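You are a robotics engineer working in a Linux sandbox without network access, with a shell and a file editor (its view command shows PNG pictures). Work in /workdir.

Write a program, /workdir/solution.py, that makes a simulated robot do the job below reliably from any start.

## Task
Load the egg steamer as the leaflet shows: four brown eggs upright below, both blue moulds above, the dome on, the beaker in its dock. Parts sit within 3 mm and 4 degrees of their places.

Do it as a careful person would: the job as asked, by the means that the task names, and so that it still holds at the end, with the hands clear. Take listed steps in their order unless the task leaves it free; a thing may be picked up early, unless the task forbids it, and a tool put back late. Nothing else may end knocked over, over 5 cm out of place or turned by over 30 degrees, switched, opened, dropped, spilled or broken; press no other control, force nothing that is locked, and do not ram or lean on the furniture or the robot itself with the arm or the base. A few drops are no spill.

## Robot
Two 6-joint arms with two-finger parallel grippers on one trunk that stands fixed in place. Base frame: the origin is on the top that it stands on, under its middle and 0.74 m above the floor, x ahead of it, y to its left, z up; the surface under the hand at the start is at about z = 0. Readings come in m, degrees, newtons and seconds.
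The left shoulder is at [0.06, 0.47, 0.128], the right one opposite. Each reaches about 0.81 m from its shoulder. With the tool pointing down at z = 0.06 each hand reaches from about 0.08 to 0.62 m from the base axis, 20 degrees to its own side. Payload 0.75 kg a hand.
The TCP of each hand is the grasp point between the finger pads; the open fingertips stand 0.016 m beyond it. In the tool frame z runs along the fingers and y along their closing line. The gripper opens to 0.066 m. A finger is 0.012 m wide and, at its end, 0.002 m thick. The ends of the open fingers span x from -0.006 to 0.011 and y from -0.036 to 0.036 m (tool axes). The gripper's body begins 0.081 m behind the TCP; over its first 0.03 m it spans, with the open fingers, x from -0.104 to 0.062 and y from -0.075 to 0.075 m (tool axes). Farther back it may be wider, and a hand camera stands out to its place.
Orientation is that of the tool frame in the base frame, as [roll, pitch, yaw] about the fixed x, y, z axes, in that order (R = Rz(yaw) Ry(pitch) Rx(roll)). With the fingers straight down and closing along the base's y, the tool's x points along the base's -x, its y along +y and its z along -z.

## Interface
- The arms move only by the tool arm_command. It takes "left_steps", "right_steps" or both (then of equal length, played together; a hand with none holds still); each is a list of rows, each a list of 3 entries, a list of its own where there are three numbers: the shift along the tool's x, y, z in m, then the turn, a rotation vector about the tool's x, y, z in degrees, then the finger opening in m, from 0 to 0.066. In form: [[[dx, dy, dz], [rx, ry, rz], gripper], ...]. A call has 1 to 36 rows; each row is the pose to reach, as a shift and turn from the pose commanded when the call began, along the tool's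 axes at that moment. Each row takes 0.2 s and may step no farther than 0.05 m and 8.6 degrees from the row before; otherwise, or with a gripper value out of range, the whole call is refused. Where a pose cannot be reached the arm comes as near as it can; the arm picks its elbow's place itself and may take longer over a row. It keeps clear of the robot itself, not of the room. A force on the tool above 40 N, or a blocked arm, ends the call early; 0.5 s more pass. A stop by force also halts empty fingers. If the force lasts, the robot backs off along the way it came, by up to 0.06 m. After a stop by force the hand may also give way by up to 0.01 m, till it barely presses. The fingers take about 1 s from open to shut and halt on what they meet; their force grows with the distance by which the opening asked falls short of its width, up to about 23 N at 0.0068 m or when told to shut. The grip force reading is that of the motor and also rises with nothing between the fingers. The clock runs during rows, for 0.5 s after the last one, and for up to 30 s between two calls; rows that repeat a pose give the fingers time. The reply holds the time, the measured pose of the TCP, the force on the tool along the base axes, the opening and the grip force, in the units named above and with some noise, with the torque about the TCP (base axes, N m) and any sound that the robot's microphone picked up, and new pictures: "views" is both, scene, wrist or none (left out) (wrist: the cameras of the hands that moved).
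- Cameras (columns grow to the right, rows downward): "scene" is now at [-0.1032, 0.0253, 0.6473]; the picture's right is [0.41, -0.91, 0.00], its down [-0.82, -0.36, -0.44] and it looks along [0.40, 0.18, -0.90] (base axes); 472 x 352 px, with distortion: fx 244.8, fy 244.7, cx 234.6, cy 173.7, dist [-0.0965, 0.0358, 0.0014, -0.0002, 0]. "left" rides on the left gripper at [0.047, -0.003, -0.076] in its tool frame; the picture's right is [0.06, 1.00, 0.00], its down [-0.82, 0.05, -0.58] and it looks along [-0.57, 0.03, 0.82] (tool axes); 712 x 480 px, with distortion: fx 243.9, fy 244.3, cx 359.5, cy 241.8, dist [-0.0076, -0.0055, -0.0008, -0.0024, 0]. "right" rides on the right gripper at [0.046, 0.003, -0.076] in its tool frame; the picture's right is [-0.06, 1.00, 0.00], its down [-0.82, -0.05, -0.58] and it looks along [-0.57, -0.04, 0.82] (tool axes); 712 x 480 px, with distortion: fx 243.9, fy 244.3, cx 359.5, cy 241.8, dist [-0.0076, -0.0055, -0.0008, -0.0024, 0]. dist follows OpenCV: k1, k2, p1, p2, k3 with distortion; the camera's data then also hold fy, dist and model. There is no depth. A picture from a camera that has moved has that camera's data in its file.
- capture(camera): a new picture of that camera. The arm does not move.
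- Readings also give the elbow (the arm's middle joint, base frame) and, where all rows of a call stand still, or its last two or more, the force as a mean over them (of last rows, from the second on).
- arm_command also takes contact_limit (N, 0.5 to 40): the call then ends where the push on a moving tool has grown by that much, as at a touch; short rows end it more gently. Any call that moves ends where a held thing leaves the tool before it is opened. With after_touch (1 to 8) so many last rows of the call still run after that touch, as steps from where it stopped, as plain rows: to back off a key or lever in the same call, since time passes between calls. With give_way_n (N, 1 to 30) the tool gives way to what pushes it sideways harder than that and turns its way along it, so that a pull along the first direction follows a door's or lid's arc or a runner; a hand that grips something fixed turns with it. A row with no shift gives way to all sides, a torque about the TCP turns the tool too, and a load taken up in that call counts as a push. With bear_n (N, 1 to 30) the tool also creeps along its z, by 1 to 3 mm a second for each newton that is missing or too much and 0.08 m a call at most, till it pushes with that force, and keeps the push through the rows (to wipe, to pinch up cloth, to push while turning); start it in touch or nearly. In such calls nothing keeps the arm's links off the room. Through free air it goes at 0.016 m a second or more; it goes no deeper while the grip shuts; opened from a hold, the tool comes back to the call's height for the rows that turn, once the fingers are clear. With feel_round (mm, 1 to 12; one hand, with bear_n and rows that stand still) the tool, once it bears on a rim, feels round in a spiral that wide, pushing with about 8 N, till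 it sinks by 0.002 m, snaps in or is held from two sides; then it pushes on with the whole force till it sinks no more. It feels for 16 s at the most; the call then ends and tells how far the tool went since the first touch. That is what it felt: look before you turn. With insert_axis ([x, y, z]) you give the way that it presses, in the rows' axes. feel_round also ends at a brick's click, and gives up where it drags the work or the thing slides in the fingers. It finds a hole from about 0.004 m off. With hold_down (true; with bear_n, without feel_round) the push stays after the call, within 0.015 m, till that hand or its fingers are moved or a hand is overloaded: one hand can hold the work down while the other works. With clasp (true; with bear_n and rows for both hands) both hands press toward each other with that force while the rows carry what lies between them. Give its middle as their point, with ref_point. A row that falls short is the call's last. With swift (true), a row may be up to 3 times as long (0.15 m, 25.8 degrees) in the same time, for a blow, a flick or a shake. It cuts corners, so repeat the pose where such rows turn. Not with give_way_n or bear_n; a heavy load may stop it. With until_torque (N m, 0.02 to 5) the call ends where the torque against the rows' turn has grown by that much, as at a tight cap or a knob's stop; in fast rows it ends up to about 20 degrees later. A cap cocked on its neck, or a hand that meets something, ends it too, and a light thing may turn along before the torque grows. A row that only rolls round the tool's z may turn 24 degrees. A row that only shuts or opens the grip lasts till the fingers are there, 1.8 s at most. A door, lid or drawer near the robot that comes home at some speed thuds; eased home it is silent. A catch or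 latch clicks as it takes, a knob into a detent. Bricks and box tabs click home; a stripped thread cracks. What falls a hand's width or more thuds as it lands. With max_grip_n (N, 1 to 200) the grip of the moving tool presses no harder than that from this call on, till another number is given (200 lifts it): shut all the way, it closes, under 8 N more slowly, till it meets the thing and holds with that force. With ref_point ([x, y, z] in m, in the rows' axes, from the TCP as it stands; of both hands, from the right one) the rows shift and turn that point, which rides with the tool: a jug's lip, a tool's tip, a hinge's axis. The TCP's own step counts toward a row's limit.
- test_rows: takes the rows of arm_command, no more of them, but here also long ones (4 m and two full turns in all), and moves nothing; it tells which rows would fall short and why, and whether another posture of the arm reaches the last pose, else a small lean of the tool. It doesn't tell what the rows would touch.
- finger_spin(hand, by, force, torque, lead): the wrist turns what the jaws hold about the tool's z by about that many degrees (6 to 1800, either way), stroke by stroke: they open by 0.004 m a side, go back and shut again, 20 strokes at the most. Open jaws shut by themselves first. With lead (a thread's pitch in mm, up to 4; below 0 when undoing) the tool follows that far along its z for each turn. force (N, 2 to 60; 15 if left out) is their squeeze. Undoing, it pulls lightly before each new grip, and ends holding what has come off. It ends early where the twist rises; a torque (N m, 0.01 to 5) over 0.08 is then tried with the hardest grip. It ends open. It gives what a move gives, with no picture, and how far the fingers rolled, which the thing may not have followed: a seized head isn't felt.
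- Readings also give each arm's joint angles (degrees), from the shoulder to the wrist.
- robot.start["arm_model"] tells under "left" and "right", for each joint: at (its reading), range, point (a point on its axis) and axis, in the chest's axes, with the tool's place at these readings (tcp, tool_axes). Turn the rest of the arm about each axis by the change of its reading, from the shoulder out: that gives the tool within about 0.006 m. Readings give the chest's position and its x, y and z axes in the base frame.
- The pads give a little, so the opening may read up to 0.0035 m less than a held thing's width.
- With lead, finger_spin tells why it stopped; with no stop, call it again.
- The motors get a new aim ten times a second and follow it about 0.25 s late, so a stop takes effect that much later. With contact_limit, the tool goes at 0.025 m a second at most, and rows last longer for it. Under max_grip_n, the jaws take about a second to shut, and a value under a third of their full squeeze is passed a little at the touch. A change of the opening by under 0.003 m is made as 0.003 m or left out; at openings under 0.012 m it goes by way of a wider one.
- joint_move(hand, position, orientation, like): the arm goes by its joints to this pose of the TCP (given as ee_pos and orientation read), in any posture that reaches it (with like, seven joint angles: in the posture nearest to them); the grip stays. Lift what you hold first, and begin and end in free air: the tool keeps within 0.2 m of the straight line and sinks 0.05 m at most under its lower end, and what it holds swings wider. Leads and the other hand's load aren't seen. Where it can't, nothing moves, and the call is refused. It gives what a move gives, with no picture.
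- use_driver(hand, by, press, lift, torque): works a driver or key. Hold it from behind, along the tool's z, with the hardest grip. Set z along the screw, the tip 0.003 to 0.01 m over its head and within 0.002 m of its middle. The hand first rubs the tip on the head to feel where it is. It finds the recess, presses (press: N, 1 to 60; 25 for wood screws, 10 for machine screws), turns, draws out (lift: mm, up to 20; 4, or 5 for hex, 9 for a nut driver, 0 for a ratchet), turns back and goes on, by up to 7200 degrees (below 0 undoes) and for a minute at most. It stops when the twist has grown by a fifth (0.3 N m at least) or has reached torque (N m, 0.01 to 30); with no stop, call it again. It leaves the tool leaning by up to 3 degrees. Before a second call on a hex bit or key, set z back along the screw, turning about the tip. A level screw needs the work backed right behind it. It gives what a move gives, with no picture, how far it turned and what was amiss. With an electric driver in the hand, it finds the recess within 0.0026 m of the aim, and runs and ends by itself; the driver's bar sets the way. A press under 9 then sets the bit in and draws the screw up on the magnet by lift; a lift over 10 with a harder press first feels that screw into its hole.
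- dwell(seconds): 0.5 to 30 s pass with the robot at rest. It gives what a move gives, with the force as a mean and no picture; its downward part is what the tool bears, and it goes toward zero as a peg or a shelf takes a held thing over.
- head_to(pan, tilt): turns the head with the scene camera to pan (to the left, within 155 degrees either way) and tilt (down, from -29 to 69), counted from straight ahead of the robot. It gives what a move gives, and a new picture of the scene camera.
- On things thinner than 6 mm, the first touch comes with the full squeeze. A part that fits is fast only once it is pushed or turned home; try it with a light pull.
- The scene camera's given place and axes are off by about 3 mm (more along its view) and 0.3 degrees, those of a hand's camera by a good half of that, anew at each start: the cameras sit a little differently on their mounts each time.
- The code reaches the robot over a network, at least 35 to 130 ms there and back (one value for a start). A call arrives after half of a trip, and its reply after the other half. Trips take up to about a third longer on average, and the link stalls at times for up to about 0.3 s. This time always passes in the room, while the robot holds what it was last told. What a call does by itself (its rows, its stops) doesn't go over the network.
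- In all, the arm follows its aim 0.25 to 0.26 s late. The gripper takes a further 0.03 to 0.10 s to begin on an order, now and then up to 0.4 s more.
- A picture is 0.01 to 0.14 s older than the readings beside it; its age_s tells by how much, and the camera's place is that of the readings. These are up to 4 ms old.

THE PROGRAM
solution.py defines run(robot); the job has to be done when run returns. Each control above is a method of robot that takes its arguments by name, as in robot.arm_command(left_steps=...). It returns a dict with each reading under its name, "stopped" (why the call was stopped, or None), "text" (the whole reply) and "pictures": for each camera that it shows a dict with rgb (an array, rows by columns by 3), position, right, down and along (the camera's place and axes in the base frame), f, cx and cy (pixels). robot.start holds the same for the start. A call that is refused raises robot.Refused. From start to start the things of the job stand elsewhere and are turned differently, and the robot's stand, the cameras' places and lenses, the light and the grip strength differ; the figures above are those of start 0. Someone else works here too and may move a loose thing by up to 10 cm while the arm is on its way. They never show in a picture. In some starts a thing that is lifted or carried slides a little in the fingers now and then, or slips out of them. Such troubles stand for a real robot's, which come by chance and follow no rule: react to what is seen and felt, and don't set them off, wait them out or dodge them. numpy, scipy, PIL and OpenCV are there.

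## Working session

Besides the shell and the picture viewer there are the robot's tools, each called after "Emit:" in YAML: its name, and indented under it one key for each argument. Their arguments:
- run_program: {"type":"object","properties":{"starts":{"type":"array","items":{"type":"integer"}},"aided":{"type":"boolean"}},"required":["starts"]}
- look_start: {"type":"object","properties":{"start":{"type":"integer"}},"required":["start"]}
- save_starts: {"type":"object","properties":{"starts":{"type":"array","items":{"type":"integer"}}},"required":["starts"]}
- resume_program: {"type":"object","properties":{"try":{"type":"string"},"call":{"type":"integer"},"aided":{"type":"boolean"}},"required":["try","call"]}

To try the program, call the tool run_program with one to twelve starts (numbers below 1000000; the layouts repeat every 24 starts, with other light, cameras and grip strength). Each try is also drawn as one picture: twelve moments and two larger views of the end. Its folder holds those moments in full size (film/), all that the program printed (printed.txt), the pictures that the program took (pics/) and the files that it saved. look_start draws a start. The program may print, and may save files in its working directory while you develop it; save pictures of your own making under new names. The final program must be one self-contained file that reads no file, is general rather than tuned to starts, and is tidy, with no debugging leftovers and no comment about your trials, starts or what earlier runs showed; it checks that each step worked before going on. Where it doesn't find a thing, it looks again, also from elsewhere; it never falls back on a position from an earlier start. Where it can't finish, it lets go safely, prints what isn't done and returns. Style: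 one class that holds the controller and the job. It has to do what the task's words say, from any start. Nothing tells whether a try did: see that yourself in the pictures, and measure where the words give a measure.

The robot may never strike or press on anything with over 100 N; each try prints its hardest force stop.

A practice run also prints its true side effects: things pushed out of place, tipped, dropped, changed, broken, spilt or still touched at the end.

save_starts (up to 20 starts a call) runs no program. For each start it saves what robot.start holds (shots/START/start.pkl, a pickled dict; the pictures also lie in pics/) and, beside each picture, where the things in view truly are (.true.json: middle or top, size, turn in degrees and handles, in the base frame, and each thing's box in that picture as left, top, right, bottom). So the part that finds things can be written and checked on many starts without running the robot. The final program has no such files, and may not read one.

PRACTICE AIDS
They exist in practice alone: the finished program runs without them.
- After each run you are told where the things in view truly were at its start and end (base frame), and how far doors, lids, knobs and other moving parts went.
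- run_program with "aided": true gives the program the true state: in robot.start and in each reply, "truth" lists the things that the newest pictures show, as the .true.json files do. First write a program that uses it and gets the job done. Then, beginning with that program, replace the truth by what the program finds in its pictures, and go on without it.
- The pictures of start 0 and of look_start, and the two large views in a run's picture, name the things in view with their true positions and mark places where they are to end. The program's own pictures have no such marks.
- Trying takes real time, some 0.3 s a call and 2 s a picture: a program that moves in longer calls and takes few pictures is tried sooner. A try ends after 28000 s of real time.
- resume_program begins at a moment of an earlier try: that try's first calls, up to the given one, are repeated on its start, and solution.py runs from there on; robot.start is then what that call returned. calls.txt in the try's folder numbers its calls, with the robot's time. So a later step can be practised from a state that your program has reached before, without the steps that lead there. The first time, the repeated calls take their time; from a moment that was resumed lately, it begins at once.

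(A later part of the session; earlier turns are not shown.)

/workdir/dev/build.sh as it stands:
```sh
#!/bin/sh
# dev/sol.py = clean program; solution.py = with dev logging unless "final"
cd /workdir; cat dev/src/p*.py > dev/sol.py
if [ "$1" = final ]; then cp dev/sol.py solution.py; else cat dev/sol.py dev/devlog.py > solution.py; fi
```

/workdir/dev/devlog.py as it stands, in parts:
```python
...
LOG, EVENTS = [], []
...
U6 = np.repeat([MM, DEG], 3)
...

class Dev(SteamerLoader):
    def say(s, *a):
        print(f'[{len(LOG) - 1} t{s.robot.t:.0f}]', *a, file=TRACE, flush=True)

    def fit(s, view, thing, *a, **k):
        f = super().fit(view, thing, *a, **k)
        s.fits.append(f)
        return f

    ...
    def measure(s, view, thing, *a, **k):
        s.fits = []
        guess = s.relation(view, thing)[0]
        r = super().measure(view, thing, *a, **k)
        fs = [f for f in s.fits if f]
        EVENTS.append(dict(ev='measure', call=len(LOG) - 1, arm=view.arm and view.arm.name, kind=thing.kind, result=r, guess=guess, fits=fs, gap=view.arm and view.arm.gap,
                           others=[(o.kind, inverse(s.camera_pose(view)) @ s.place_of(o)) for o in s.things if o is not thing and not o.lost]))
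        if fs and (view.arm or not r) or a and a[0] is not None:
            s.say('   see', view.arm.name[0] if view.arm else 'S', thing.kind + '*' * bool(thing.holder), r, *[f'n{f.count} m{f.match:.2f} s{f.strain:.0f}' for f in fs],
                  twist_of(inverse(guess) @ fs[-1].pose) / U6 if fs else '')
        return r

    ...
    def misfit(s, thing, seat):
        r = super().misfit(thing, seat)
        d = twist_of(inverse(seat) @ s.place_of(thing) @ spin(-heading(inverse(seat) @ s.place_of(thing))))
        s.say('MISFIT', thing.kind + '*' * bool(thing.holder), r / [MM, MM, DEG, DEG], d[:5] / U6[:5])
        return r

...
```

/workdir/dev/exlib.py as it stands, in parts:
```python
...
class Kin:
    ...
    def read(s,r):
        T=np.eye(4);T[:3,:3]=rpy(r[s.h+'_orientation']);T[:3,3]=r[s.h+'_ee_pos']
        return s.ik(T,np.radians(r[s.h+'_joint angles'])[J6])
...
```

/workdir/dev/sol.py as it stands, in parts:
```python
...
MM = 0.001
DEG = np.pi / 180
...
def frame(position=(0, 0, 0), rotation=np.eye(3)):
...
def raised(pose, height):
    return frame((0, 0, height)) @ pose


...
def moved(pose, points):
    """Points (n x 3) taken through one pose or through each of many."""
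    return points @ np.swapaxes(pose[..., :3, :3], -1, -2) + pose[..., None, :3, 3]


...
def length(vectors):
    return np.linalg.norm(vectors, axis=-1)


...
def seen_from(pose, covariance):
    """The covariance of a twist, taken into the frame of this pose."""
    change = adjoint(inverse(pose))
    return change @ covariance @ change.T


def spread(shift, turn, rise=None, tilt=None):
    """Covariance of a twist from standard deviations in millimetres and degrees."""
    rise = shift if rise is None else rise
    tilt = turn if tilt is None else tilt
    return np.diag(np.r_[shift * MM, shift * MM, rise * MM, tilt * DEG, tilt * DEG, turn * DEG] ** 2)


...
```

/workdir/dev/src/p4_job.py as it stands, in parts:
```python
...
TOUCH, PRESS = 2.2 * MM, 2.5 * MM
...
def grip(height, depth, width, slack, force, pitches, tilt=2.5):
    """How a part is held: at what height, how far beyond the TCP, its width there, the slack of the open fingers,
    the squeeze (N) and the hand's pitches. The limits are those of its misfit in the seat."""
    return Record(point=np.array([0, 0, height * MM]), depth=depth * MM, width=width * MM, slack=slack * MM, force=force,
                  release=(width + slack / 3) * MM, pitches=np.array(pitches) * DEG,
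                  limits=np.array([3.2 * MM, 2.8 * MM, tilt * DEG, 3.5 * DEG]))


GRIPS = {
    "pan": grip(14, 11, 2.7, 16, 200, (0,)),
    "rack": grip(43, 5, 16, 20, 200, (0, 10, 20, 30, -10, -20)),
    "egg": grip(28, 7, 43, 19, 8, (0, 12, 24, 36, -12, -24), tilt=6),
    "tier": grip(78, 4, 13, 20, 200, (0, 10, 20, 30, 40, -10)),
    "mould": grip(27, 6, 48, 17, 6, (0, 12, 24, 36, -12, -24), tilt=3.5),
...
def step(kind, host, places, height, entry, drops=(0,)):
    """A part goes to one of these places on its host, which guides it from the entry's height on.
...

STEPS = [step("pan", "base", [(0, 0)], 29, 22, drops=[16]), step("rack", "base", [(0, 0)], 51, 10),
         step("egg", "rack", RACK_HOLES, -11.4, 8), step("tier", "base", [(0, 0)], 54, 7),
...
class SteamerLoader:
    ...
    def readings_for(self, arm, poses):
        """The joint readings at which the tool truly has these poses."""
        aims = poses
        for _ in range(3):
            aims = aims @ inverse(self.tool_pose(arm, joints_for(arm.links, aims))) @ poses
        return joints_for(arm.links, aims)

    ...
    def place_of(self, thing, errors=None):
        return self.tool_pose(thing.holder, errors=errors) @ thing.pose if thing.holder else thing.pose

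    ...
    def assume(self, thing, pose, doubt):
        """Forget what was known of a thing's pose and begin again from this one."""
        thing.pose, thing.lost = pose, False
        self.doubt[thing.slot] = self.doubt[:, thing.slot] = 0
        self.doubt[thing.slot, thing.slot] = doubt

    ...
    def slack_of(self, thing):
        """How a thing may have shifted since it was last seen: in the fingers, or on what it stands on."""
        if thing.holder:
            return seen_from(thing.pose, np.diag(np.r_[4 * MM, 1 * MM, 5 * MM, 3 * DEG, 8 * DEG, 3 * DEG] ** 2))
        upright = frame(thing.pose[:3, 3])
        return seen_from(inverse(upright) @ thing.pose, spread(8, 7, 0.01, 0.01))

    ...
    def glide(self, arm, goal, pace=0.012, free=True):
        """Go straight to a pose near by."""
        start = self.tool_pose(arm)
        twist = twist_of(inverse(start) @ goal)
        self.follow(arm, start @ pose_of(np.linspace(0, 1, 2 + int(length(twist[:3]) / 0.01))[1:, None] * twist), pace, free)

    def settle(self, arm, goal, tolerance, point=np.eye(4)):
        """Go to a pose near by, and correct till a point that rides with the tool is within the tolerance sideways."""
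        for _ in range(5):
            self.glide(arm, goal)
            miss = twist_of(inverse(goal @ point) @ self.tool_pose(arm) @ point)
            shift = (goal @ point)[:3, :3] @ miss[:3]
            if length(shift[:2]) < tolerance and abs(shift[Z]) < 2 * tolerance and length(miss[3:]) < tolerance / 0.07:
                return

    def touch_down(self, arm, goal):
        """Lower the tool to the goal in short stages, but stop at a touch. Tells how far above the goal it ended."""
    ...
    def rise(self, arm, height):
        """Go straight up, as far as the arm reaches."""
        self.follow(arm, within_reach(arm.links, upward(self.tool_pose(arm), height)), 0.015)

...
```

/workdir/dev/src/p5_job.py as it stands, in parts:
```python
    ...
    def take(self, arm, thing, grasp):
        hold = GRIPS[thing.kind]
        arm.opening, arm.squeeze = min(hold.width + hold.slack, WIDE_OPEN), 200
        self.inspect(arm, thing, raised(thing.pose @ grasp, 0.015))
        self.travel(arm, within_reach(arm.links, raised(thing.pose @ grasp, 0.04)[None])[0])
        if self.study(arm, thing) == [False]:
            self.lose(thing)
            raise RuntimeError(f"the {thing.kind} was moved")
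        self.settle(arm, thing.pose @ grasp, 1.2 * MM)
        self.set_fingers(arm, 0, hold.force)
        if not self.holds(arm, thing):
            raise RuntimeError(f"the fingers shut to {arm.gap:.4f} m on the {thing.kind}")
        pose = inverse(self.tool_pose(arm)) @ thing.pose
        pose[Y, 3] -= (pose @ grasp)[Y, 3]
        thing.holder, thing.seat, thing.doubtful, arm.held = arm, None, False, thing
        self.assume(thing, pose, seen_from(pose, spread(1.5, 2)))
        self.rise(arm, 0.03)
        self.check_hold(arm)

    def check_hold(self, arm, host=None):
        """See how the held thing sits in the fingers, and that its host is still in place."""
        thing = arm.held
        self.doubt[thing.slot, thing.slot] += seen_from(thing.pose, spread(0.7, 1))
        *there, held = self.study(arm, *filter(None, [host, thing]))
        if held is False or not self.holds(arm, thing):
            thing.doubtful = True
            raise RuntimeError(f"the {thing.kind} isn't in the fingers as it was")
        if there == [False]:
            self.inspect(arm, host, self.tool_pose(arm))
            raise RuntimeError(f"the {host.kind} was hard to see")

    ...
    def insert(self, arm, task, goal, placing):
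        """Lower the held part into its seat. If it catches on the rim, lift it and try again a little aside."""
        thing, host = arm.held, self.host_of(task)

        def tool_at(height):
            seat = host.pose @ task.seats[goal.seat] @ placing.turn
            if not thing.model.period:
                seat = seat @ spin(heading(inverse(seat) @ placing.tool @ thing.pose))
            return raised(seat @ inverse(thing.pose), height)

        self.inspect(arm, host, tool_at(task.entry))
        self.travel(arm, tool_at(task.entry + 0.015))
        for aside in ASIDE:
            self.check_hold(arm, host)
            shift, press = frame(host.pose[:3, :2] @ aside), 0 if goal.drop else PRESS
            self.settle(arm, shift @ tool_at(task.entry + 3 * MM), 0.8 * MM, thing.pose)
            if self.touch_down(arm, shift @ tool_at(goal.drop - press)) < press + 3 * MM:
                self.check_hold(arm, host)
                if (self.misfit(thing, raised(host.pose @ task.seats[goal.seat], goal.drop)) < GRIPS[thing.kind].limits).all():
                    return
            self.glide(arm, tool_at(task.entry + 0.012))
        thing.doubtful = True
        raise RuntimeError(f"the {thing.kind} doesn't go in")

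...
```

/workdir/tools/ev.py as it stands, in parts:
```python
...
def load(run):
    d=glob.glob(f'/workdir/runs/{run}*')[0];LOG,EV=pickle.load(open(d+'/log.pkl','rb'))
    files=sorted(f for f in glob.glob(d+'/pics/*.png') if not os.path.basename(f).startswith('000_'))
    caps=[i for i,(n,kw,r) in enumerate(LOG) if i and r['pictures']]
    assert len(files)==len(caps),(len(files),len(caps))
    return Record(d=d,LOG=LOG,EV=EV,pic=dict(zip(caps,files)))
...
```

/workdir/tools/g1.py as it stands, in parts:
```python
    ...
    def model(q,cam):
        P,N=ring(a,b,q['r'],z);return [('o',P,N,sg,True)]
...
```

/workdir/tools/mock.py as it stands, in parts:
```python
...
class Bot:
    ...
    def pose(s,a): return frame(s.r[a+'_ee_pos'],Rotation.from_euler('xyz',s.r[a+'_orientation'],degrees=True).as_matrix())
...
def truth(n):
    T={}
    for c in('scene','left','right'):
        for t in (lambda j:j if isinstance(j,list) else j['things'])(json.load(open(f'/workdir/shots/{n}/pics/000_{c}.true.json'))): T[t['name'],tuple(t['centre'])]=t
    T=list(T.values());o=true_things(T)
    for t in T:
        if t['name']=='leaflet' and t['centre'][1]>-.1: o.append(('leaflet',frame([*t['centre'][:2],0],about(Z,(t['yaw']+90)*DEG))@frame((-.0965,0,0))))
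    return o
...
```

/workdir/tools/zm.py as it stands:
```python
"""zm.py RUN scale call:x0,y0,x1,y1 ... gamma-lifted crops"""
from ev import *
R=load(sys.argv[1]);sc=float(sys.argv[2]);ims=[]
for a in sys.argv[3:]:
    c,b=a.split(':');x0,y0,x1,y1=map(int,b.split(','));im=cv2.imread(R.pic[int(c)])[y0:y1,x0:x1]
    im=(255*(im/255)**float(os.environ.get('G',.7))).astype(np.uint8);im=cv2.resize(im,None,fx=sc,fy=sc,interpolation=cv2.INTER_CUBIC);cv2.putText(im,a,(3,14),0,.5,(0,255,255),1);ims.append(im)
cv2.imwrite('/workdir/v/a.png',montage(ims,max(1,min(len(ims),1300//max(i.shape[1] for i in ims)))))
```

Emit:
run_program:
  starts: [0]
  aided: true

```text
start 0: the program ran to its end; ended at 19 s after 6 calls; force stops 0; side effects: none; picture: runs/015_start0/film.png
truly, at the start (base frame, m): egg steamer base middle [0.367, 0.244, 0.031], turned -92.0 degrees; water pan middle [0.265, 0.435, 0.01], turned -90.0 degrees; egg rack middle [0.506, 0.58, 0.025], turned -165.0 degrees; brown egg middle [0.096, 0.021, 0.028], turned 125.0 degrees; brown egg middle [0.107, 0.098, 0.028], turned -41.0 degrees; brown egg middle [0.153, -0.089, 0.028], turned 26.0 degrees; brown egg middle [0.299, 0.011, 0.031], turned -90.0 degrees; upper tier middle [0.419, 0.047, 0.045], turned -86.0 degrees; blue egg bite mould middle [0.24, 0.165, 0.015], turned 22.0 degrees; blue egg bite mould middle [0.167, 0.287, 0.015], turned -49.0 degrees; steamer dome middle [0.266, 0.608, 0.034], turned 87.0 degrees; water beaker middle [0.128, 0.204, 0.03], turned 128.0 degrees; waffle iron base middle [0.382, -0.49, 0.045], turned -90.0 degrees; leaflet middle [0.619, -0.46, 0.133], turned -90.0 degrees; upper waffle plate middle [0.44, -0.305, 0.023], turned -90.0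 degrees; lower waffle plate middle [0.305, -0.305, 0.006], turned -90.0 degrees
truly, at the end (base frame, m): egg steamer base middle [0.367, 0.244, 0.031], turned -92.0 degrees; water pan middle [0.265, 0.435, 0.01], turned -90.0 degrees; egg rack middle [0.506, 0.58, 0.025], turned -165.0 degrees; brown egg middle [0.096, 0.021, 0.028], turned 125.0 degrees; brown egg middle [0.107, 0.098, 0.028], turned -41.0 degrees; brown egg middle [0.153, -0.089, 0.028], turned 26.0 degrees; brown egg middle [0.299, 0.011, 0.031], turned -90.0 degrees; upper tier middle [0.419, 0.047, 0.045], turned -86.0 degrees; blue egg bite mould middle [0.24, 0.165, 0.015], turned 22.0 degrees; blue egg bite mould middle [0.167, 0.287, 0.015], turned -49.0 degrees; steamer dome middle [0.266, 0.608, 0.034], turned 87.0 degrees; water beaker middle [0.128, 0.204, 0.03], turned 128.0 degrees; wooden egg holder middle [0.265, 0.045, 0.01], turned -90.0 degrees; clamp knob middle [0.21, -0.4, 0.011], turned -90.0 degrees; waffle iron base middle [0.382, -0.49, 0.045], turned -90.0 degrees; leaflet middle [0.615, 0.26, 0.133], turned -92.0 degrees
Traceback (most recent call last):
  File "solution.py", line 1683, in run
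    job.run()
    ~~~~~~~^^
  File "solution.py", line 1549, in run
    if not self.attempt(self.work_on, self.steps_left()[0]):
           ~~~~~~~~~~~~^^^^^^^^^^^^^^^^^^^^^^^^^^^^^^^^^^^^
  File "solution.py", line 1641, in attempt
    return super().attempt(traced, *a)
           ~~~~~~~~~~~~~~~^^^^^^^^^^^^
  File "solution.py", line 1528, in attempt
    action(*arguments)
    ~~~~~~^^^^^^^^^^^^
  File "solution.py", line 1637, in traced
    action(*a)
    ~~~~~~^^^^
  File "solution.py", line 1509, in work_on
    self.calibrate(way.arm)
    ~~~~~~~~~~~~~~^^^^^^^^^
  File "solution.py", line 1375, in calibrate
    self.inspect(arm, mark, frame(spot) @ pointing(np.arctan2(offset[Y], offset[X]) + yaw * DEG, pitch * DEG))
    ~~~~~~~~~~~~^^^^^^^^^^^^^^^^^^^^^^^^^^^^^^^^^^^^^^^^^^^^^^^^^^^^^^^^^^^^^^^^^^^^^^^^^^^^^^^^^^^^^^^^^^^^^^
  File "solution.py", line 1361, in inspect
    seen = self.study(arm, thing, *filter(None, [arm.held]))[0]
           ~~~~~~~~~~^^^^^^^^^^^^^^^^^^^^^^^^^^^^^^^^^^^^^^^
  File "solution.py", line 978, in study
    self.settle_turn(view, thing)
    ~~~~~~~~~~~~~~~~^^^^^^^^^^^^^
  File "solution.py", line 955, in settle_turn
    fit = self.fit(view, thing, self.slack_of(thing))
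  File "solution.py", line 1594, in fit
    s.fits.append(f)
    ^^^^^^
AttributeError: 'Dev' object has no attribute 'fits'. Did you mean: 'fit'?

cpu 8.841989683 calls 7 pictures 2
```

```bash
cd /workdir && sed -i 's/^class Dev(SteamerLoader):/class Dev(SteamerLoader):\n    fits = []\n/' dev/devlog.py && dev/build.sh
```

```text
(no output)
```

Emit:
run_program:
  starts: [0]
  aided: true

```text
start 0: the program ran to its end; ended at 68 s after 42 calls; force stops 0; side effects: none; picture: runs/016_start0/film.png
truly, at the start (base frame, m): egg steamer base middle [0.367, 0.244, 0.031], turned -92.0 degrees; water pan middle [0.265, 0.435, 0.01], turned -90.0 degrees; egg rack middle [0.506, 0.58, 0.025], turned -165.0 degrees; brown egg middle [0.096, 0.021, 0.028], turned 125.0 degrees; brown egg middle [0.107, 0.098, 0.028], turned -41.0 degrees; brown egg middle [0.153, -0.089, 0.028], turned 26.0 degrees; brown egg middle [0.299, 0.011, 0.031], turned -90.0 degrees; upper tier middle [0.419, 0.047, 0.045], turned -86.0 degrees; blue egg bite mould middle [0.24, 0.165, 0.015], turned 22.0 degrees; blue egg bite mould middle [0.167, 0.287, 0.015], turned -49.0 degrees; steamer dome middle [0.266, 0.608, 0.034], turned 87.0 degrees; water beaker middle [0.128, 0.204, 0.03], turned 128.0 degrees; waffle iron base middle [0.382, -0.49, 0.045], turned -90.0 degrees; leaflet middle [0.619, -0.46, 0.133], turned -90.0 degrees; upper waffle plate middle [0.44, -0.305, 0.023], turned -90.0 degrees; lower waffle plate middle [0.305, -0.305, 0.006], turned -90.0 degrees
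truly, at the end (base frame, m): egg steamer base middle [0.367, 0.244, 0.031], turned -92.0 degrees; water pan middle [0.369, 0.268, 0.049], turned -92.0 degrees; egg rack middle [0.506, 0.58, 0.025], turned -165.0 degrees; brown egg middle [0.096, 0.021, 0.028], turned 125.0 degrees; brown egg middle [0.107, 0.098, 0.028], turned -41.0 degrees; brown egg middle [0.153, -0.089, 0.028], turned 26.0 degrees; brown egg middle [0.299, 0.011, 0.031], turned -90.0 degrees; upper tier middle [0.419, 0.047, 0.045], turned -86.0 degrees; blue egg bite mould middle [0.24, 0.165, 0.015], turned 22.0 degrees; blue egg bite mould middle [0.167, 0.287, 0.015], turned -49.0 degrees; steamer dome middle [0.266, 0.608, 0.034], turned 87.0 degrees; water beaker middle [0.128, 0.204, 0.03], turned 128.0 degrees; clamp knob middle [0.21, -0.4, 0.011], turned -90.0 degrees; waffle iron base middle [0.382, -0.49, 0.045], turned -90.0 degrees; pin cap middle [0.205, -0.34, 0.009], turned -90.0 degrees; lower waffle plate middle [0.305, -0.305, 0.006], turned -90.0 degrees
Trouble: the pan doesn't sit well
Trouble: there is no way to bring the pan to its place
Trouble: there is no way to bring the pan to its place
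Trouble: there is no way to bring the pan to its place
Trouble: there is no way to bring the pan to its place
Trouble: there is no way to bring the pan to its place
Trouble: there is no way to bring the pan to its place
Trouble: there is no way to bring the pan to its place
Not done: pan, rack, egg, tier, mould, dome, beaker.
cpu 17.102847592000003 calls 43 pictures 18
```

```bash
cd /workdir && cat runs/016_start0/trace.txt | cut -c1-200 | head -100
```

```text
[1 t2]   move r [ 395.6 -471.3  270. ] miss [-0.4  0.  -1.4] [-0.  -0.1 -0. ] F [-5.5, 0.5, -3.8]
[2 t4]   move r [ 250.  -469.9  270. ] miss [-0.4  1.9 -0.3] [0.1 0.  0.2] F [2.8, -0.1, 2.3]
[3 t6]   move l [250.  470.1 270. ] miss [-0.9 -2.  -1.3] [ 0.1  0.1 -0. ] F [2.5, -1.1, 2.4]
[4 t6] search S leaflet True [531.  263.9   0. ] -1 [0.48, 0.1, 0.1]
[4 t6] search S base True [373.5 268.    0. ] -93 [0.58, 0.46, 0.31]
[4 t6] search S holder True [269.8  46.1  -0. ] 0 [0.64, 0.12, 0.06]
[4 t6] search S rack True [512.  582.1   0. ] 15 [0.48, 0.17, 0.1]
[4 t6] search S dome True [270.5 609.3  -0. ] 87 [0.66, 0.35, 0.27]
[4 t6] search S tier True [424.8  48.2  -0. ] 95 [0.52, 0.51, 0.35]
[4 t6] search S pan True [269.8 436.2  -0. ] 90 [0.77, 0.42, 0.24]
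[4 t6] search S egg True [100.6  21.7  -0. ] 0 [0.92, 0.92, 0.91]
[4 t6] search S egg True [158.1 -88.6  -0. ] 0 [0.92, 0.91, 0.46]
[4 t6] search S egg True [111.5  99.6  -0. ] 0 [0.91, 0.46, 0.46]
[4 t6] search S egg True [305.8  11.6   0. ] 0 [0.47, 0.46, 0.46]
[4 t6] search S mould True [243.3 165.6  -0. ] 0 [0.79, 0.78]
[4 t6] search S mould True [170.8 287.7  -0. ] 0 [0.78]
[4 t6] search S beaker True [133.6 206.1  -0. ] 0 [0.35, 0.35, 0.35]
[4 t6] CHOOSE pan left 3.22 cpu 0.0
[5 t18]   move l [323.5 218.  101. ] miss [-0.4 -1.   2.9] [-0.4  0.3 -0.4] F [0.1, -1.0, 2.3]
[6 t18]    see l base True n363 m0.69 s1 [ 5.7 -7.  -2.6 -0.2 -1.2  1. ]
[7 t23]   move l [370.9 268.6 101. ] miss [ 1.   1.5 -2.2] [ 0.2 -0.   0.1] F [1.6, -0.4, 1.6]
[8 t23]    see l base True n426 m0.78 s1 [-0.6 -1.  -0.6  0.1  0.1  0. ]
[9 t30]   move l [369.7 269.5 101. ] miss [ 1.1  2.  -0.6] [ 0.3  0.1 -0.1] F [4.5, -3.5, 0.6]
[10 t30]    see l base True n437 m0.74 s2 [-1.2 -1.4 -0.8  0.2 -0.  -0. ]
[10 t30] CHOOSE pan left 2.22 cpu 0.0
[10 t30] TAKE left pan [269.8 436.2   0. ] joints [  7.4 -11.9 146.1  -0.   45.8   7.3] lean 0
[11 t33]   move l [269.7 447.3  70. ] miss [ 0.1  1.8 -0. ] [-0.  -0.2 -0.2] F [0.1, 0.7, 2.4]
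[12 t33]    see l base None n14 m0.71 s2 [-1.6  0.7 -1.2 -0.2  0.1  0.2]
[12 t33]    see l pan True n155 m0.77 s2 [ 1.9  6.8 -0.7 -0.1 -0.1  0.9]
[13 t34]   move l [263.5 498.8  65. ] miss [-0.5  0.   0. ] [-0.1  0.  -0.1] F [1.4, -0.8, 2.4]
[14 t34]    see l pan True n127 m0.79 s2 [ 0.6 -0.6  0.1  0.1 -0.   0.2]
[15 t36]   move l [262.8 499.4  25. ] miss [-0.3 -0.5 -0.6] [-0.1  0.3  0. ] F [0.0, -0.6, 2.4]
[16 t38]   fingers (0, 200) gap 0.0024 23.2
[17 t39]   move l [262.  499.   53.8] miss [-0.5 -0.6 -0.3] [-0.1  0.   0.2] F [0.7, 1.0, -4.2]
[18 t39]    see l pan* True n93 m0.82 s5 [-2.3 -0.1 -3.1 -0.2  0.7  0.4]
[18 t39] PUT left pan 0 0.016 effort 1.4 joints [-24.    4.3 116.1   0.4  60.2 -22.9]
[19 t44]   move l [419.6 233.2 107.3] miss [ 0.8  2.6 -1.2] [0.1 0.1 0.2] F [0.9, -1.1, 1.2]
[20 t44]    see l base True n175 m0.74 s0 [-0.  -0.4 -0.3  0.  -0.   0. ]
[20 t44]    see l pan* True n95 m0.73 s1 [-0.2 -0.1 -0.7  0.1  0.2  0. ]
[21 t46]   move l [369.4 333.3  92.7] miss [ 0.3  0.4 -0. ] [-0.1 -0.1 -0.2] F [0.6, 0.1, 1.4]
[22 t46]    see l base True n46 m0.63 s5 [ 0.4  1.   1.2  0.3 -0.6 -0. ]
[22 t46]    see l pan* True n94 m0.78 s0 [-0.2 -0.1 -0.5  0.   0.2 -0. ]
[23 t48]   move l [369.5 333.5  81. ] miss [-0.9  0.3  0.1] [-0.   0.2 -0.3] F [-0.1, -0.1, 1.5]
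[24 t49]   move l [369.5 333.5  81. ] miss [ 1.1 -0.   0.3] [-0.  -0.2  0.2] F [-3.9, 1.7, -0.6]
[25 t50]   move l [369.5 333.5  81. ] miss [0.6 0.2 0.1] [ 0.1 -0.1  0.2] F [4.6, -1.5, -2.3]
[26 t51]   move l [369.5 333.5  81. ] miss [0.5 0.2 0.1] [ 0.1 -0.1  0.2] F [4.2, -2.3, -1.8]
[27 t52]   move l [369.5 333.5  81. ] miss [-1.3  0.3 -1.4] [-0.   0.2  0.3] F [3.8, -1.1, 0.0]
[28 t53]   move l [369.5 333.5  74.1] miss [ 0.5 -0.6 -1.1] [-0.1  0.2 -0. ] F [0.3, 1.1, 2.1]
[29 t54]   move l [369.5 333.5  72. ] miss [ 0.7 -0.6  0.7] [-0.1 -0.  -0. ] F [3.3, -0.8, -0.9]
[29 t54] TOUCH 0.7
[30 t54]    see l base True n90 m0.60 s2 [-0.  -0.5 -0.5  0.1 -0.1 -0. ]
[30 t54]    see l pan* True n99 m0.77 s7 [ 1.9 -0.7  1.1  0.1  0.6  0.1]
[30 t54] MISFIT pan* [2.  2.3 0.6 0.1] [-1.   1.7  2.3 -0.  -0.6]
[31 t55]   fingers (0.0122,) gap 0.0124 0.1
[32 t57]   move l [370.3 332.8 118.1] miss [0.4 0.4 0.8] [-0.  -0.2  0.2] F [0.9, -0.2, -2.7]
[33 t58]   move l [370.6 283.4 118.9] miss [ 0.3 -0.9  0.5] [-0.   0.1 -0.3] F [-4.0, 2.2, -0.8]
[34 t58]    see l base True n298 m0.70 s1 [-0.1  0.  -0.4 -0.1  0.1 -0.1]
[34 t58]    see l pan True n201 m0.47 s12 n203 m0.46 s6 [ 4.  -1.5  3.1 -1.5  2.9  0.7]
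[34 t58] MISFIT pan [6.2 3.1 6.  0.5] [-5.5  4.1  3.2  5.9  0.6]
[34 t58] TROUBLE the pan doesn't sit well
[35 t58] TROUBLE there is no way to bring the pan to its place
[36 t58] TROUBLE there is no way to bring the pan to its place
[37 t58] TROUBLE there is no way to bring the pan to its place
[38 t58] TROUBLE there is no way to bring the pan to its place
[39 t58] TROUBLE there is no way to bring the pan to its place
[40 t58] TROUBLE there is no way to bring the pan to its place
[41 t58] TROUBLE there is no way to bring the pan to its place
[42 t68]   move l [250.  470.1 270. ] miss [-0.3 -0.8  0. ] [-0.1 -0.  -0.1] F [3.2, -1.2, 2.1]
[42 t68] left errors [0.04, 0.92, -0.69, 0.92, 1.05, 0.32] [0.0, -0.06, -0.01, -0.37, 0.4, 0.0] [-0.6  0.6 -1.9 -0.1  0.1  0.1] [[0.0, 0.1, 0.1, 0.32, 0.3, 0.3], [0.16, 0.28, 0.17, 0.11, 0.18, 0.11], 
[42 t68] right errors [0.0, 0.0, 0.0, 0.0, 0.0, 0.0] [0.0, 0.0, 0.0, 0.0, 0.0, 0.0] [0. 0. 0. 0. 0. 0.] [[0.0, 0.1, 0.1, 0.3, 0.3, 0.3], [0.16, 0.27, 0.17, 0.17, 0.19, 0.13], [0.0, 0.04, 0.04, 0.04, 0
```

```bash
cd /workdir && ls runs/016_start0 runs/016_start0/pics | head -60; grep -o "water pan middle[^;]*" -r runs/011_start0/*.txt runs/012_start0/*.txt | head; cd tools; python ev.py 016 30:pan 34:pan 34 22; python - <<'E'
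from ev import *
for run in ('011','012','016'):
    R=load(run)
    for i,(n,kw,r) in enumerate(R.LOG):
        for t in r.get('truth',[]) or []:
            if 'pan' in t.get('name','') and r['pictures']: last=(i,t)
    print(run,last)
E
```

```text
runs/016_start0:
calls.txt
film
film.png
log.pkl
pics
printed.txt
solution.py
trace.txt

runs/016_start0/pics:
000_left.json
000_left.png
000_right.json
000_right.png
000_scene.json
000_scene.png
005_scene.json
005_scene.png
008_left.json
008_left.png
010_left.json
010_left.png
013_left.json
013_left.png
015_left.json
015_left.png
018_left.json
018_left.png
022_left.json
022_left.png
025_left.json
025_left.png
027_left.json
027_left.png
036_left.json
036_left.png
041_left.json
041_left.png
042_scene.json
042_scene.png
043_scene.json
043_scene.png
044_scene.json
044_scene.png
045_scene.json
045_scene.png
046_scene.json
046_scene.png
047_scene.json
047_scene.png
048_scene.json
048_scene.png
011 (47, {'name': 'water pan', 'centre': [0.368, 0.268, 0.038], 'size': [0.125, 0.113, 0.019], 'yaw': -92.0, 'tilt': 0, 'foot_top_z': [0.028, 0.047]})
012 (57, {'name': 'water pan', 'centre': [0.368, 0.267, 0.038], 'size': [0.125, 0.113, 0.019], 'yaw': -92.0, 'tilt': 0, 'foot_top_z': [0.028, 0.047]})
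016 (41, {'name': 'water pan', 'centre': [0.369, 0.268, 0.049], 'size': [0.125, 0.113, 0.019], 'yaw': -92.0, 'tilt': 8, 'foot_top_z': [0.027, 0.07]})
```

View /workdir/v/a.png

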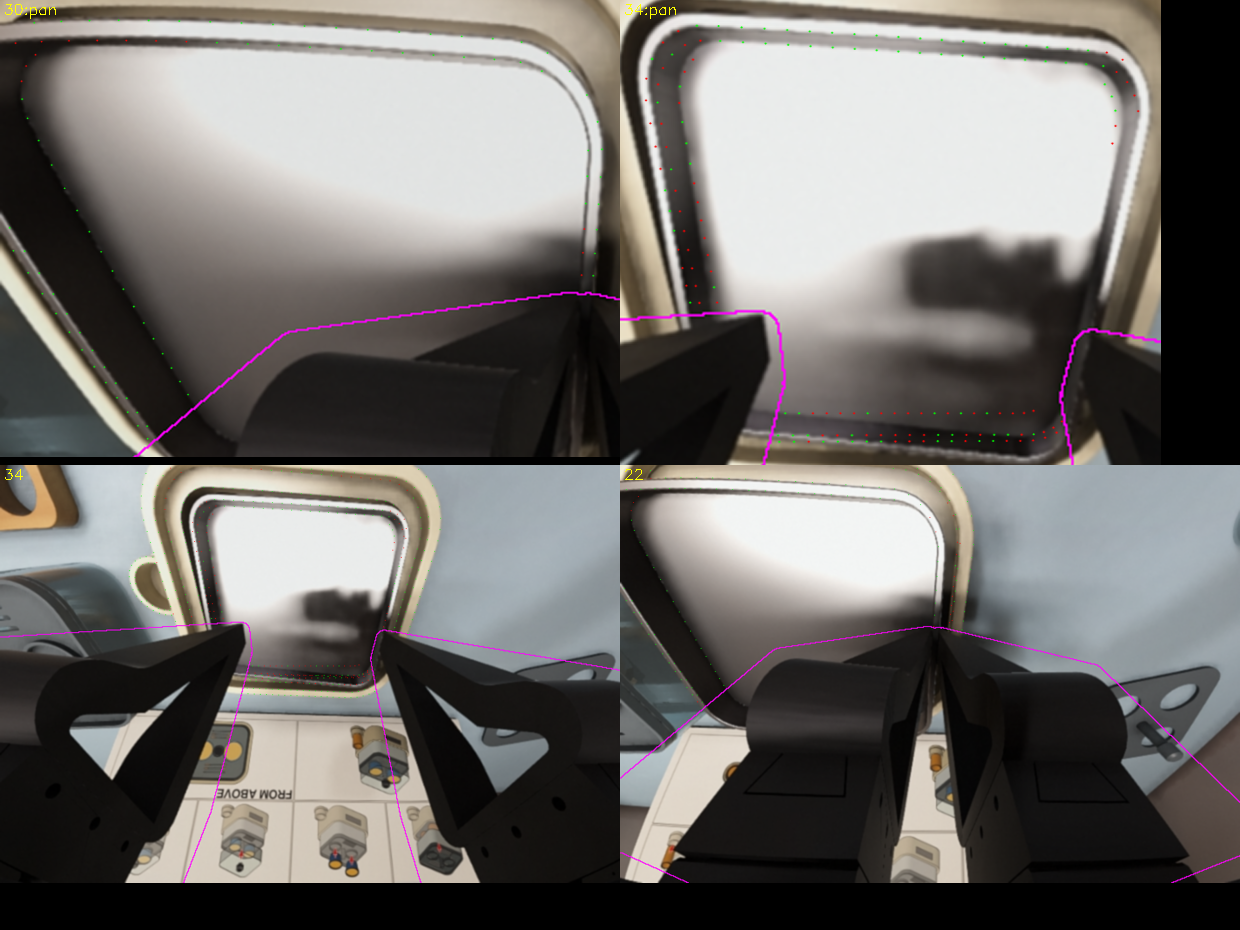

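```bash
cd /workdir/tools; python - <<'E'
from ev import *
for run,rng in (('016',range(20,36)),('012',range(18,40))):
    R=load(run)
    for i in rng:
        n,kw,r=R.LOG[i]
        t=[t for t in r.get('truth',[]) or [] if 'pan' in t['name']]
        print(run,i,n,r.get('left_ee_pos'),r.get('left_finger_gap'),[(x['centre'],x['tilt'],x['yaw']) for x in t], [l for l in r['text'].split('\n') if 'sound' in l.lower() or 'hear' in l.lower()])
E
```

```text
016 20 capture None None [([0.418, 0.171, 0.09], 1, -92.0)] []
016 21 arm_command [0.3692, 0.3282, 0.0923] 0.0024 [([0.368, 0.269, 0.077], 1, -92.0)] []
016 22 capture None None [([0.368, 0.269, 0.077], 1, -92.0)] []
016 23 arm_command [0.3687, 0.3282, 0.0818] 0.0024 [([0.368, 0.269, 0.067], 1, -92.0)] []
016 24 arm_command [0.3707, 0.3278, 0.082] 0.0024 [([0.37, 0.269, 0.067], 1, -92.0)] []
016 25 arm_command [0.3702, 0.328, 0.0818] 0.0024 [([0.37, 0.269, 0.067], 1, -92.0)] []
016 26 arm_command [0.3701, 0.3281, 0.0818] 0.0024 [([0.369, 0.269, 0.067], 1, -92.0)] []
016 27 arm_command [0.3683, 0.3282, 0.0803] 0.0024 [([0.368, 0.269, 0.065], 1, -92.0)] []
016 28 arm_command [0.3701, 0.3273, 0.0737] 0.0024 [([0.369, 0.268, 0.059], 1, -92.0)] []
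016 29 arm_command [0.3703, 0.3273, 0.0734] 0.0024 [([0.369, 0.268, 0.059], 1, -92.0)] []
016 30 capture None None [([0.369, 0.268, 0.059], 1, -92.0)] []
016 31 arm_command [0.3702, 0.3272, 0.0734] 0.0124 [([0.369, 0.268, 0.049], 8, -92.0)] []
016 32 arm_command [0.3705, 0.3274, 0.1192] 0.0124 [([0.369, 0.268, 0.049], 8, -92.0)] []
016 33 arm_command [0.37, 0.2767, 0.1196] 0.0659 [([0.369, 0.268, 0.049], 8, -92.0)] []
016 34 capture None None [([0.369, 0.268, 0.049], 8, -92.0)] []
016 35 capture None None [([0.369, 0.268, 0.049], 8, -92.0)] []
012 18 arm_command [0.2626, 0.4956, 0.0538] 0.0024 [([0.265, 0.435, 0.04], 0, -90.0)] []
012 19 capture None None [([0.265, 0.435, 0.04], 0, -90.0)] []
012 20 arm_command [0.4171, 0.2255, 0.1067] 0.0024 [([0.418, 0.167, 0.09], 3, -92.0)] []
012 21 capture None None [([0.418, 0.167, 0.09], 3, -92.0)] []
012 22 arm_command [0.3655, 0.3262, 0.0969] 0.0024 [([0.366, 0.267, 0.081], 2, -92.0)] []
012 23 capture None None [([0.366, 0.267, 0.081], 2, -92.0)] []
012 24 arm_command [0.3687, 0.3258, 0.0811] 0.0024 [([0.369, 0.267, 0.065], 2, -92.0)] []
012 25 arm_command [0.3684, 0.3251, 0.0743] 0.0024 [([0.369, 0.266, 0.059], 2, -92.0)] []
012 26 arm_command [0.368, 0.3251, 0.0703] 0.0024 [([0.369, 0.266, 0.054], 2, -92.0)] []
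012 27 capture None None [([0.369, 0.267, 0.054], 2, -92.0)] []
012 28 arm_command [0.3675, 0.3246, 0.0701] 0.0124 [([0.368, 0.267, 0.038], 0, -92.0)] []
012 29 arm_command [0.3679, 0.3244, 0.1085] 0.0124 [([0.368, 0.267, 0.038], 0, -92.0)] []
012 30 arm_command [0.3672, 0.2758, 0.1083] 0.0659 [([0.368, 0.267, 0.038], 0, -92.0)] []
012 31 capture None None [([0.368, 0.267, 0.038], 0, -92.0)] []
012 32 arm_command [0.4769, 0.6442, 0.0857] 0.0359 [([0.368, 0.267, 0.038], 0, -92.0)] []
012 33 capture None None [([0.368, 0.267, 0.038], 0, -92.0)] []
012 34 arm_command [0.5011, 0.6237, 0.0751] 0.0359 [([0.368, 0.267, 0.038], 0, -92.0)] []
012 35 capture None None [([0.368, 0.267, 0.038], 0, -92.0)] []
012 36 arm_command [0.506, 0.5915, 0.0483] 0.0359 [([0.368, 0.267, 0.038], 0, -92.0)] []
012 37 arm_command [0.508, 0.5821, 0.0479] 0.0359 [([0.368, 0.267, 0.038], 0, -92.0)] []
012 38 arm_command [0.5061, 0.5819, 0.0473] 0.0359 [([0.368, 0.267, 0.038], 0, -92.0)] []
012 39 arm_command [0.506, 0.5818, 0.0477] 0.0149 [([0.368, 0.267, 0.038], 0, -92.0)] []
```

```bash
cd /workdir/tools; G=0.8 python zm.py 016 3.2 34:180,0,520,290
```

```text
(no output)
```

View /workdir/v/a.png

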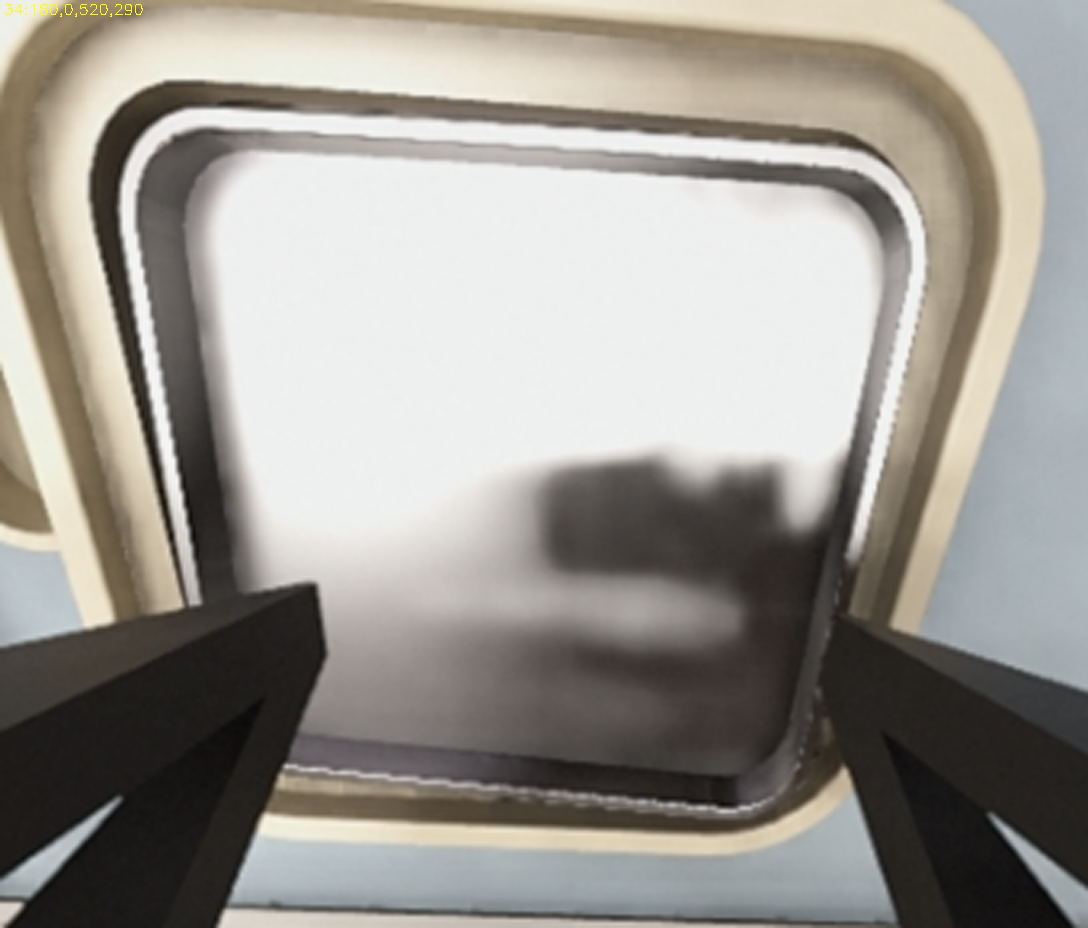

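```bash
cd /workdir && python - <<'E'
import re
def sub(f,a,b,n=1):
    s=open(f).read(); assert s.count(a)>=1,(f,a); open(f,'w').write(s.replace(a,b) if n==0 else s.replace(a,b,n))
p4,p5='dev/src/p4_job.py','dev/src/p5_job.py'
sub(p4,'"pan": grip(14, 11, 2.7, 16, 200, (0,)),','"pan": grip(15, 11.5, 2.7, 10, 200, (0,)),')
sub(p4,'29, 22, drops=[16])','29, 21, drops=[14])')
sub(p4,'step("rack", "base", [(0, 0)], 51, 10)','step("rack", "base", [(0, 0)], 50.5, 10)')
sub(p4,'''        upright = frame(thing.pose[:3, 3])
''','''        if thing.pose[Z, 3] > 2 * MM:
            return seen_from(frame((0, 0, -thing.model.height / 2)), spread(3, 4, 7, 7))
        upright = frame(thing.pose[:3, 3])
''')
sub(p4,'''        for _ in range(5):
            self.glide(arm, goal)''','''        for _ in range(3):
            self.glide(arm, goal)''')
sub(p5,'''            shift, press = frame(host.pose[:3, :2] @ aside), 0 if goal.drop else PRESS
            self.settle(arm, shift @ tool_at(task.entry + 3 * MM), 0.8 * MM, thing.pose)
            if self.touch_down(arm, shift @ tool_at(goal.drop - press)) < press + 3 * MM:
                self.check_hold(arm, host)
                if (self.misfit(thing, raised(host.pose @ task.seats[goal.seat], goal.drop)) < GRIPS[thing.kind].limits).all():
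                    return
''','''            shift = frame(host.pose[:3, :2] @ aside)
            self.settle(arm, shift @ tool_at(task.entry + 3 * MM), 1.0 * MM, thing.pose)
            short = self.touch_down(arm, shift @ tool_at(goal.drop - PRESS))
            self.check_hold(arm, host)
            misfit = self.misfit(thing, raised(host.pose @ task.seats[goal.seat], goal.drop and goal.drop - PRESS))
            if short < PRESS + 3 * MM and (misfit < GRIPS[thing.kind].limits).all():
                return
''')
sub(p5,'''        self.assume(thing, pose, seen_from(pose, spread(1.5, 2)))
        self.rise(arm, 0.03)''','''        self.assume(thing, pose, seen_from(pose, np.diag(np.r_[0.8 * MM, 1.3 * MM, 0.7 * MM, 2 * DEG, 2 * DEG, 1.5 * DEG] ** 2)))
        self.rise(arm, 0.03)''')
sub(p5,'seen_from(thing.pose, spread(0.7, 1))','seen_from(thing.pose, spread(0.3, 0.8))')
d='dev/devlog.py'
sub(d,"d[:5] / U6[:5])","d[:5] / U6[:5], s.truth(thing))")
sub(d,"    def fit(s, view","""    def truth(s, thing):
        ts = LOG[-1][2].get('truth') or []
        word = {'base': 'steamer base', 'egg': 'brown egg', 'holder': 'egg holder'}.get(thing.kind, thing.kind)
        c = moved(s.place_of(thing), np.array([(0, 0, thing.model.height / 2)]))[0]
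        ts = [t for t in ts if word in t['name']]
        if not ts:
            return ''
        t = min(ts, key=lambda t: length(t['centre'] - c))
        return f"| true {np.array(t['centre']) * 1e3} tilt {t['tilt']} est-true {(c - t['centre']) * 1e3}"

    def fit(s, view""")
sub(d,"if fs else '')","if fs else '', s.truth(thing) if thing.kind != 'base' else '')")
E
dev/build.sh
cat > tools/tr.sh <<'E'
#!/bin/sh
# tr.sh RUN [from [to]] : compact trace; env ALL=1 shows all
f=$(ls -d /workdir/runs/$1*)/trace.txt
awk -v a=${2:-0} -v b=${3:-99999} -v all=${ALL:-0} '{n=substr($1,2)+0} n>=a&&n<=b { if(all==2 || (all==1 && !/  move/) || /TAKE|PUT|TOUCH|MISFIT|TROUBLE|SETDOWN|False|fingers \(0,/ ) print }' $f | sed 's/  */ /g; s/\[ /[/g; s/ \]/]/g' | cut -c1-${C:-170}
E
chmod +x tools/tr.sh
```

```text
(no output)
```

Emit:
run_program:
  starts: [0]
  aided: true

```text
start 0: the program ran to its end; ended at 584 s after 336 calls; force stops 0; side effects: none; picture: runs/017_start0/film.png
truly, at the start (base frame, m): egg steamer base middle [0.367, 0.244, 0.031], turned -92.0 degrees; water pan middle [0.265, 0.435, 0.01], turned -90.0 degrees; egg rack middle [0.506, 0.58, 0.025], turned -165.0 degrees; brown egg middle [0.096, 0.021, 0.028], turned 125.0 degrees; brown egg middle [0.107, 0.098, 0.028], turned -41.0 degrees; brown egg middle [0.153, -0.089, 0.028], turned 26.0 degrees; brown egg middle [0.299, 0.011, 0.031], turned -90.0 degrees; upper tier middle [0.419, 0.047, 0.045], turned -86.0 degrees; blue egg bite mould middle [0.24, 0.165, 0.015], turned 22.0 degrees; blue egg bite mould middle [0.167, 0.287, 0.015], turned -49.0 degrees; steamer dome middle [0.266, 0.608, 0.034], turned 87.0 degrees; water beaker middle [0.128, 0.204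, 0.03], turned 128.0 degrees; waffle iron base middle [0.382, -0.49, 0.045], turned -90.0 degrees; leaflet middle [0.619, -0.46, 0.133], turned -90.0 degrees; upper waffle plate middle [0.44, -0.305, 0.023], turned -90.0 degrees; lower waffle plate middle [0.305, -0.305, 0.006], turned -90.0 degrees
truly, at the end (base frame, m): egg steamer base middle [0.367, 0.244, 0.031], turned -92.0 degrees; water pan middle [0.368, 0.268, 0.038], turned -92.0 degrees; egg rack middle [0.368, 0.268, 0.075], turned 88.0 degrees; brown egg middle [0.336, 0.235, 0.066], turned 111.0 degrees; brown egg middle [0.339, 0.302, 0.066], turned -1.0 degrees; brown egg middle [0.397, 0.231, 0.07], turned 61.0 degrees; brown egg middle [0.299, 0.011, 0.031], turned -90.0 degrees; upper tier middle [0.419, 0.047, 0.045], turned -86.0 degrees; blue egg bite mould middle [0.24, 0.165, 0.015], turned 22.0 degrees; blue egg bite mould middle [0.167, 0.287, 0.015], turned -49.0 degrees; steamer dome middle [0.266, 0.608, 0.034], turned 87.0 degrees; water beaker middle [0.128, 0.204, 0.03], turned 128.0 degrees; clamp knob middle [0.21, -0.4, 0.011], turned -90.0 degrees; waffle iron base middle [0.382, -0.49, 0.045], turned -90.0 degrees; pin cap middle [0.205, -0.34, 0.009], turned -90.0 degrees; drip tray middle [0.267, -0.64, 0.01], turned -90.0 degrees
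Trouble: the egg isn't where it was
Trouble: there is no way to bring the egg to its place
Trouble: there is no way to bring the egg to its place
Trouble: there is no way to bring the egg to its place
Trouble: there is no way to bring the egg to its place
Trouble: the egg isn't where it was
Trouble: there is no way to bring the egg to its place
Trouble: the egg isn't where it was
Trouble: there is no way to bring the egg to its place
Not done: egg, tier, mould, dome, beaker.
cpu 99.926539468 calls 337 pictures 141
```

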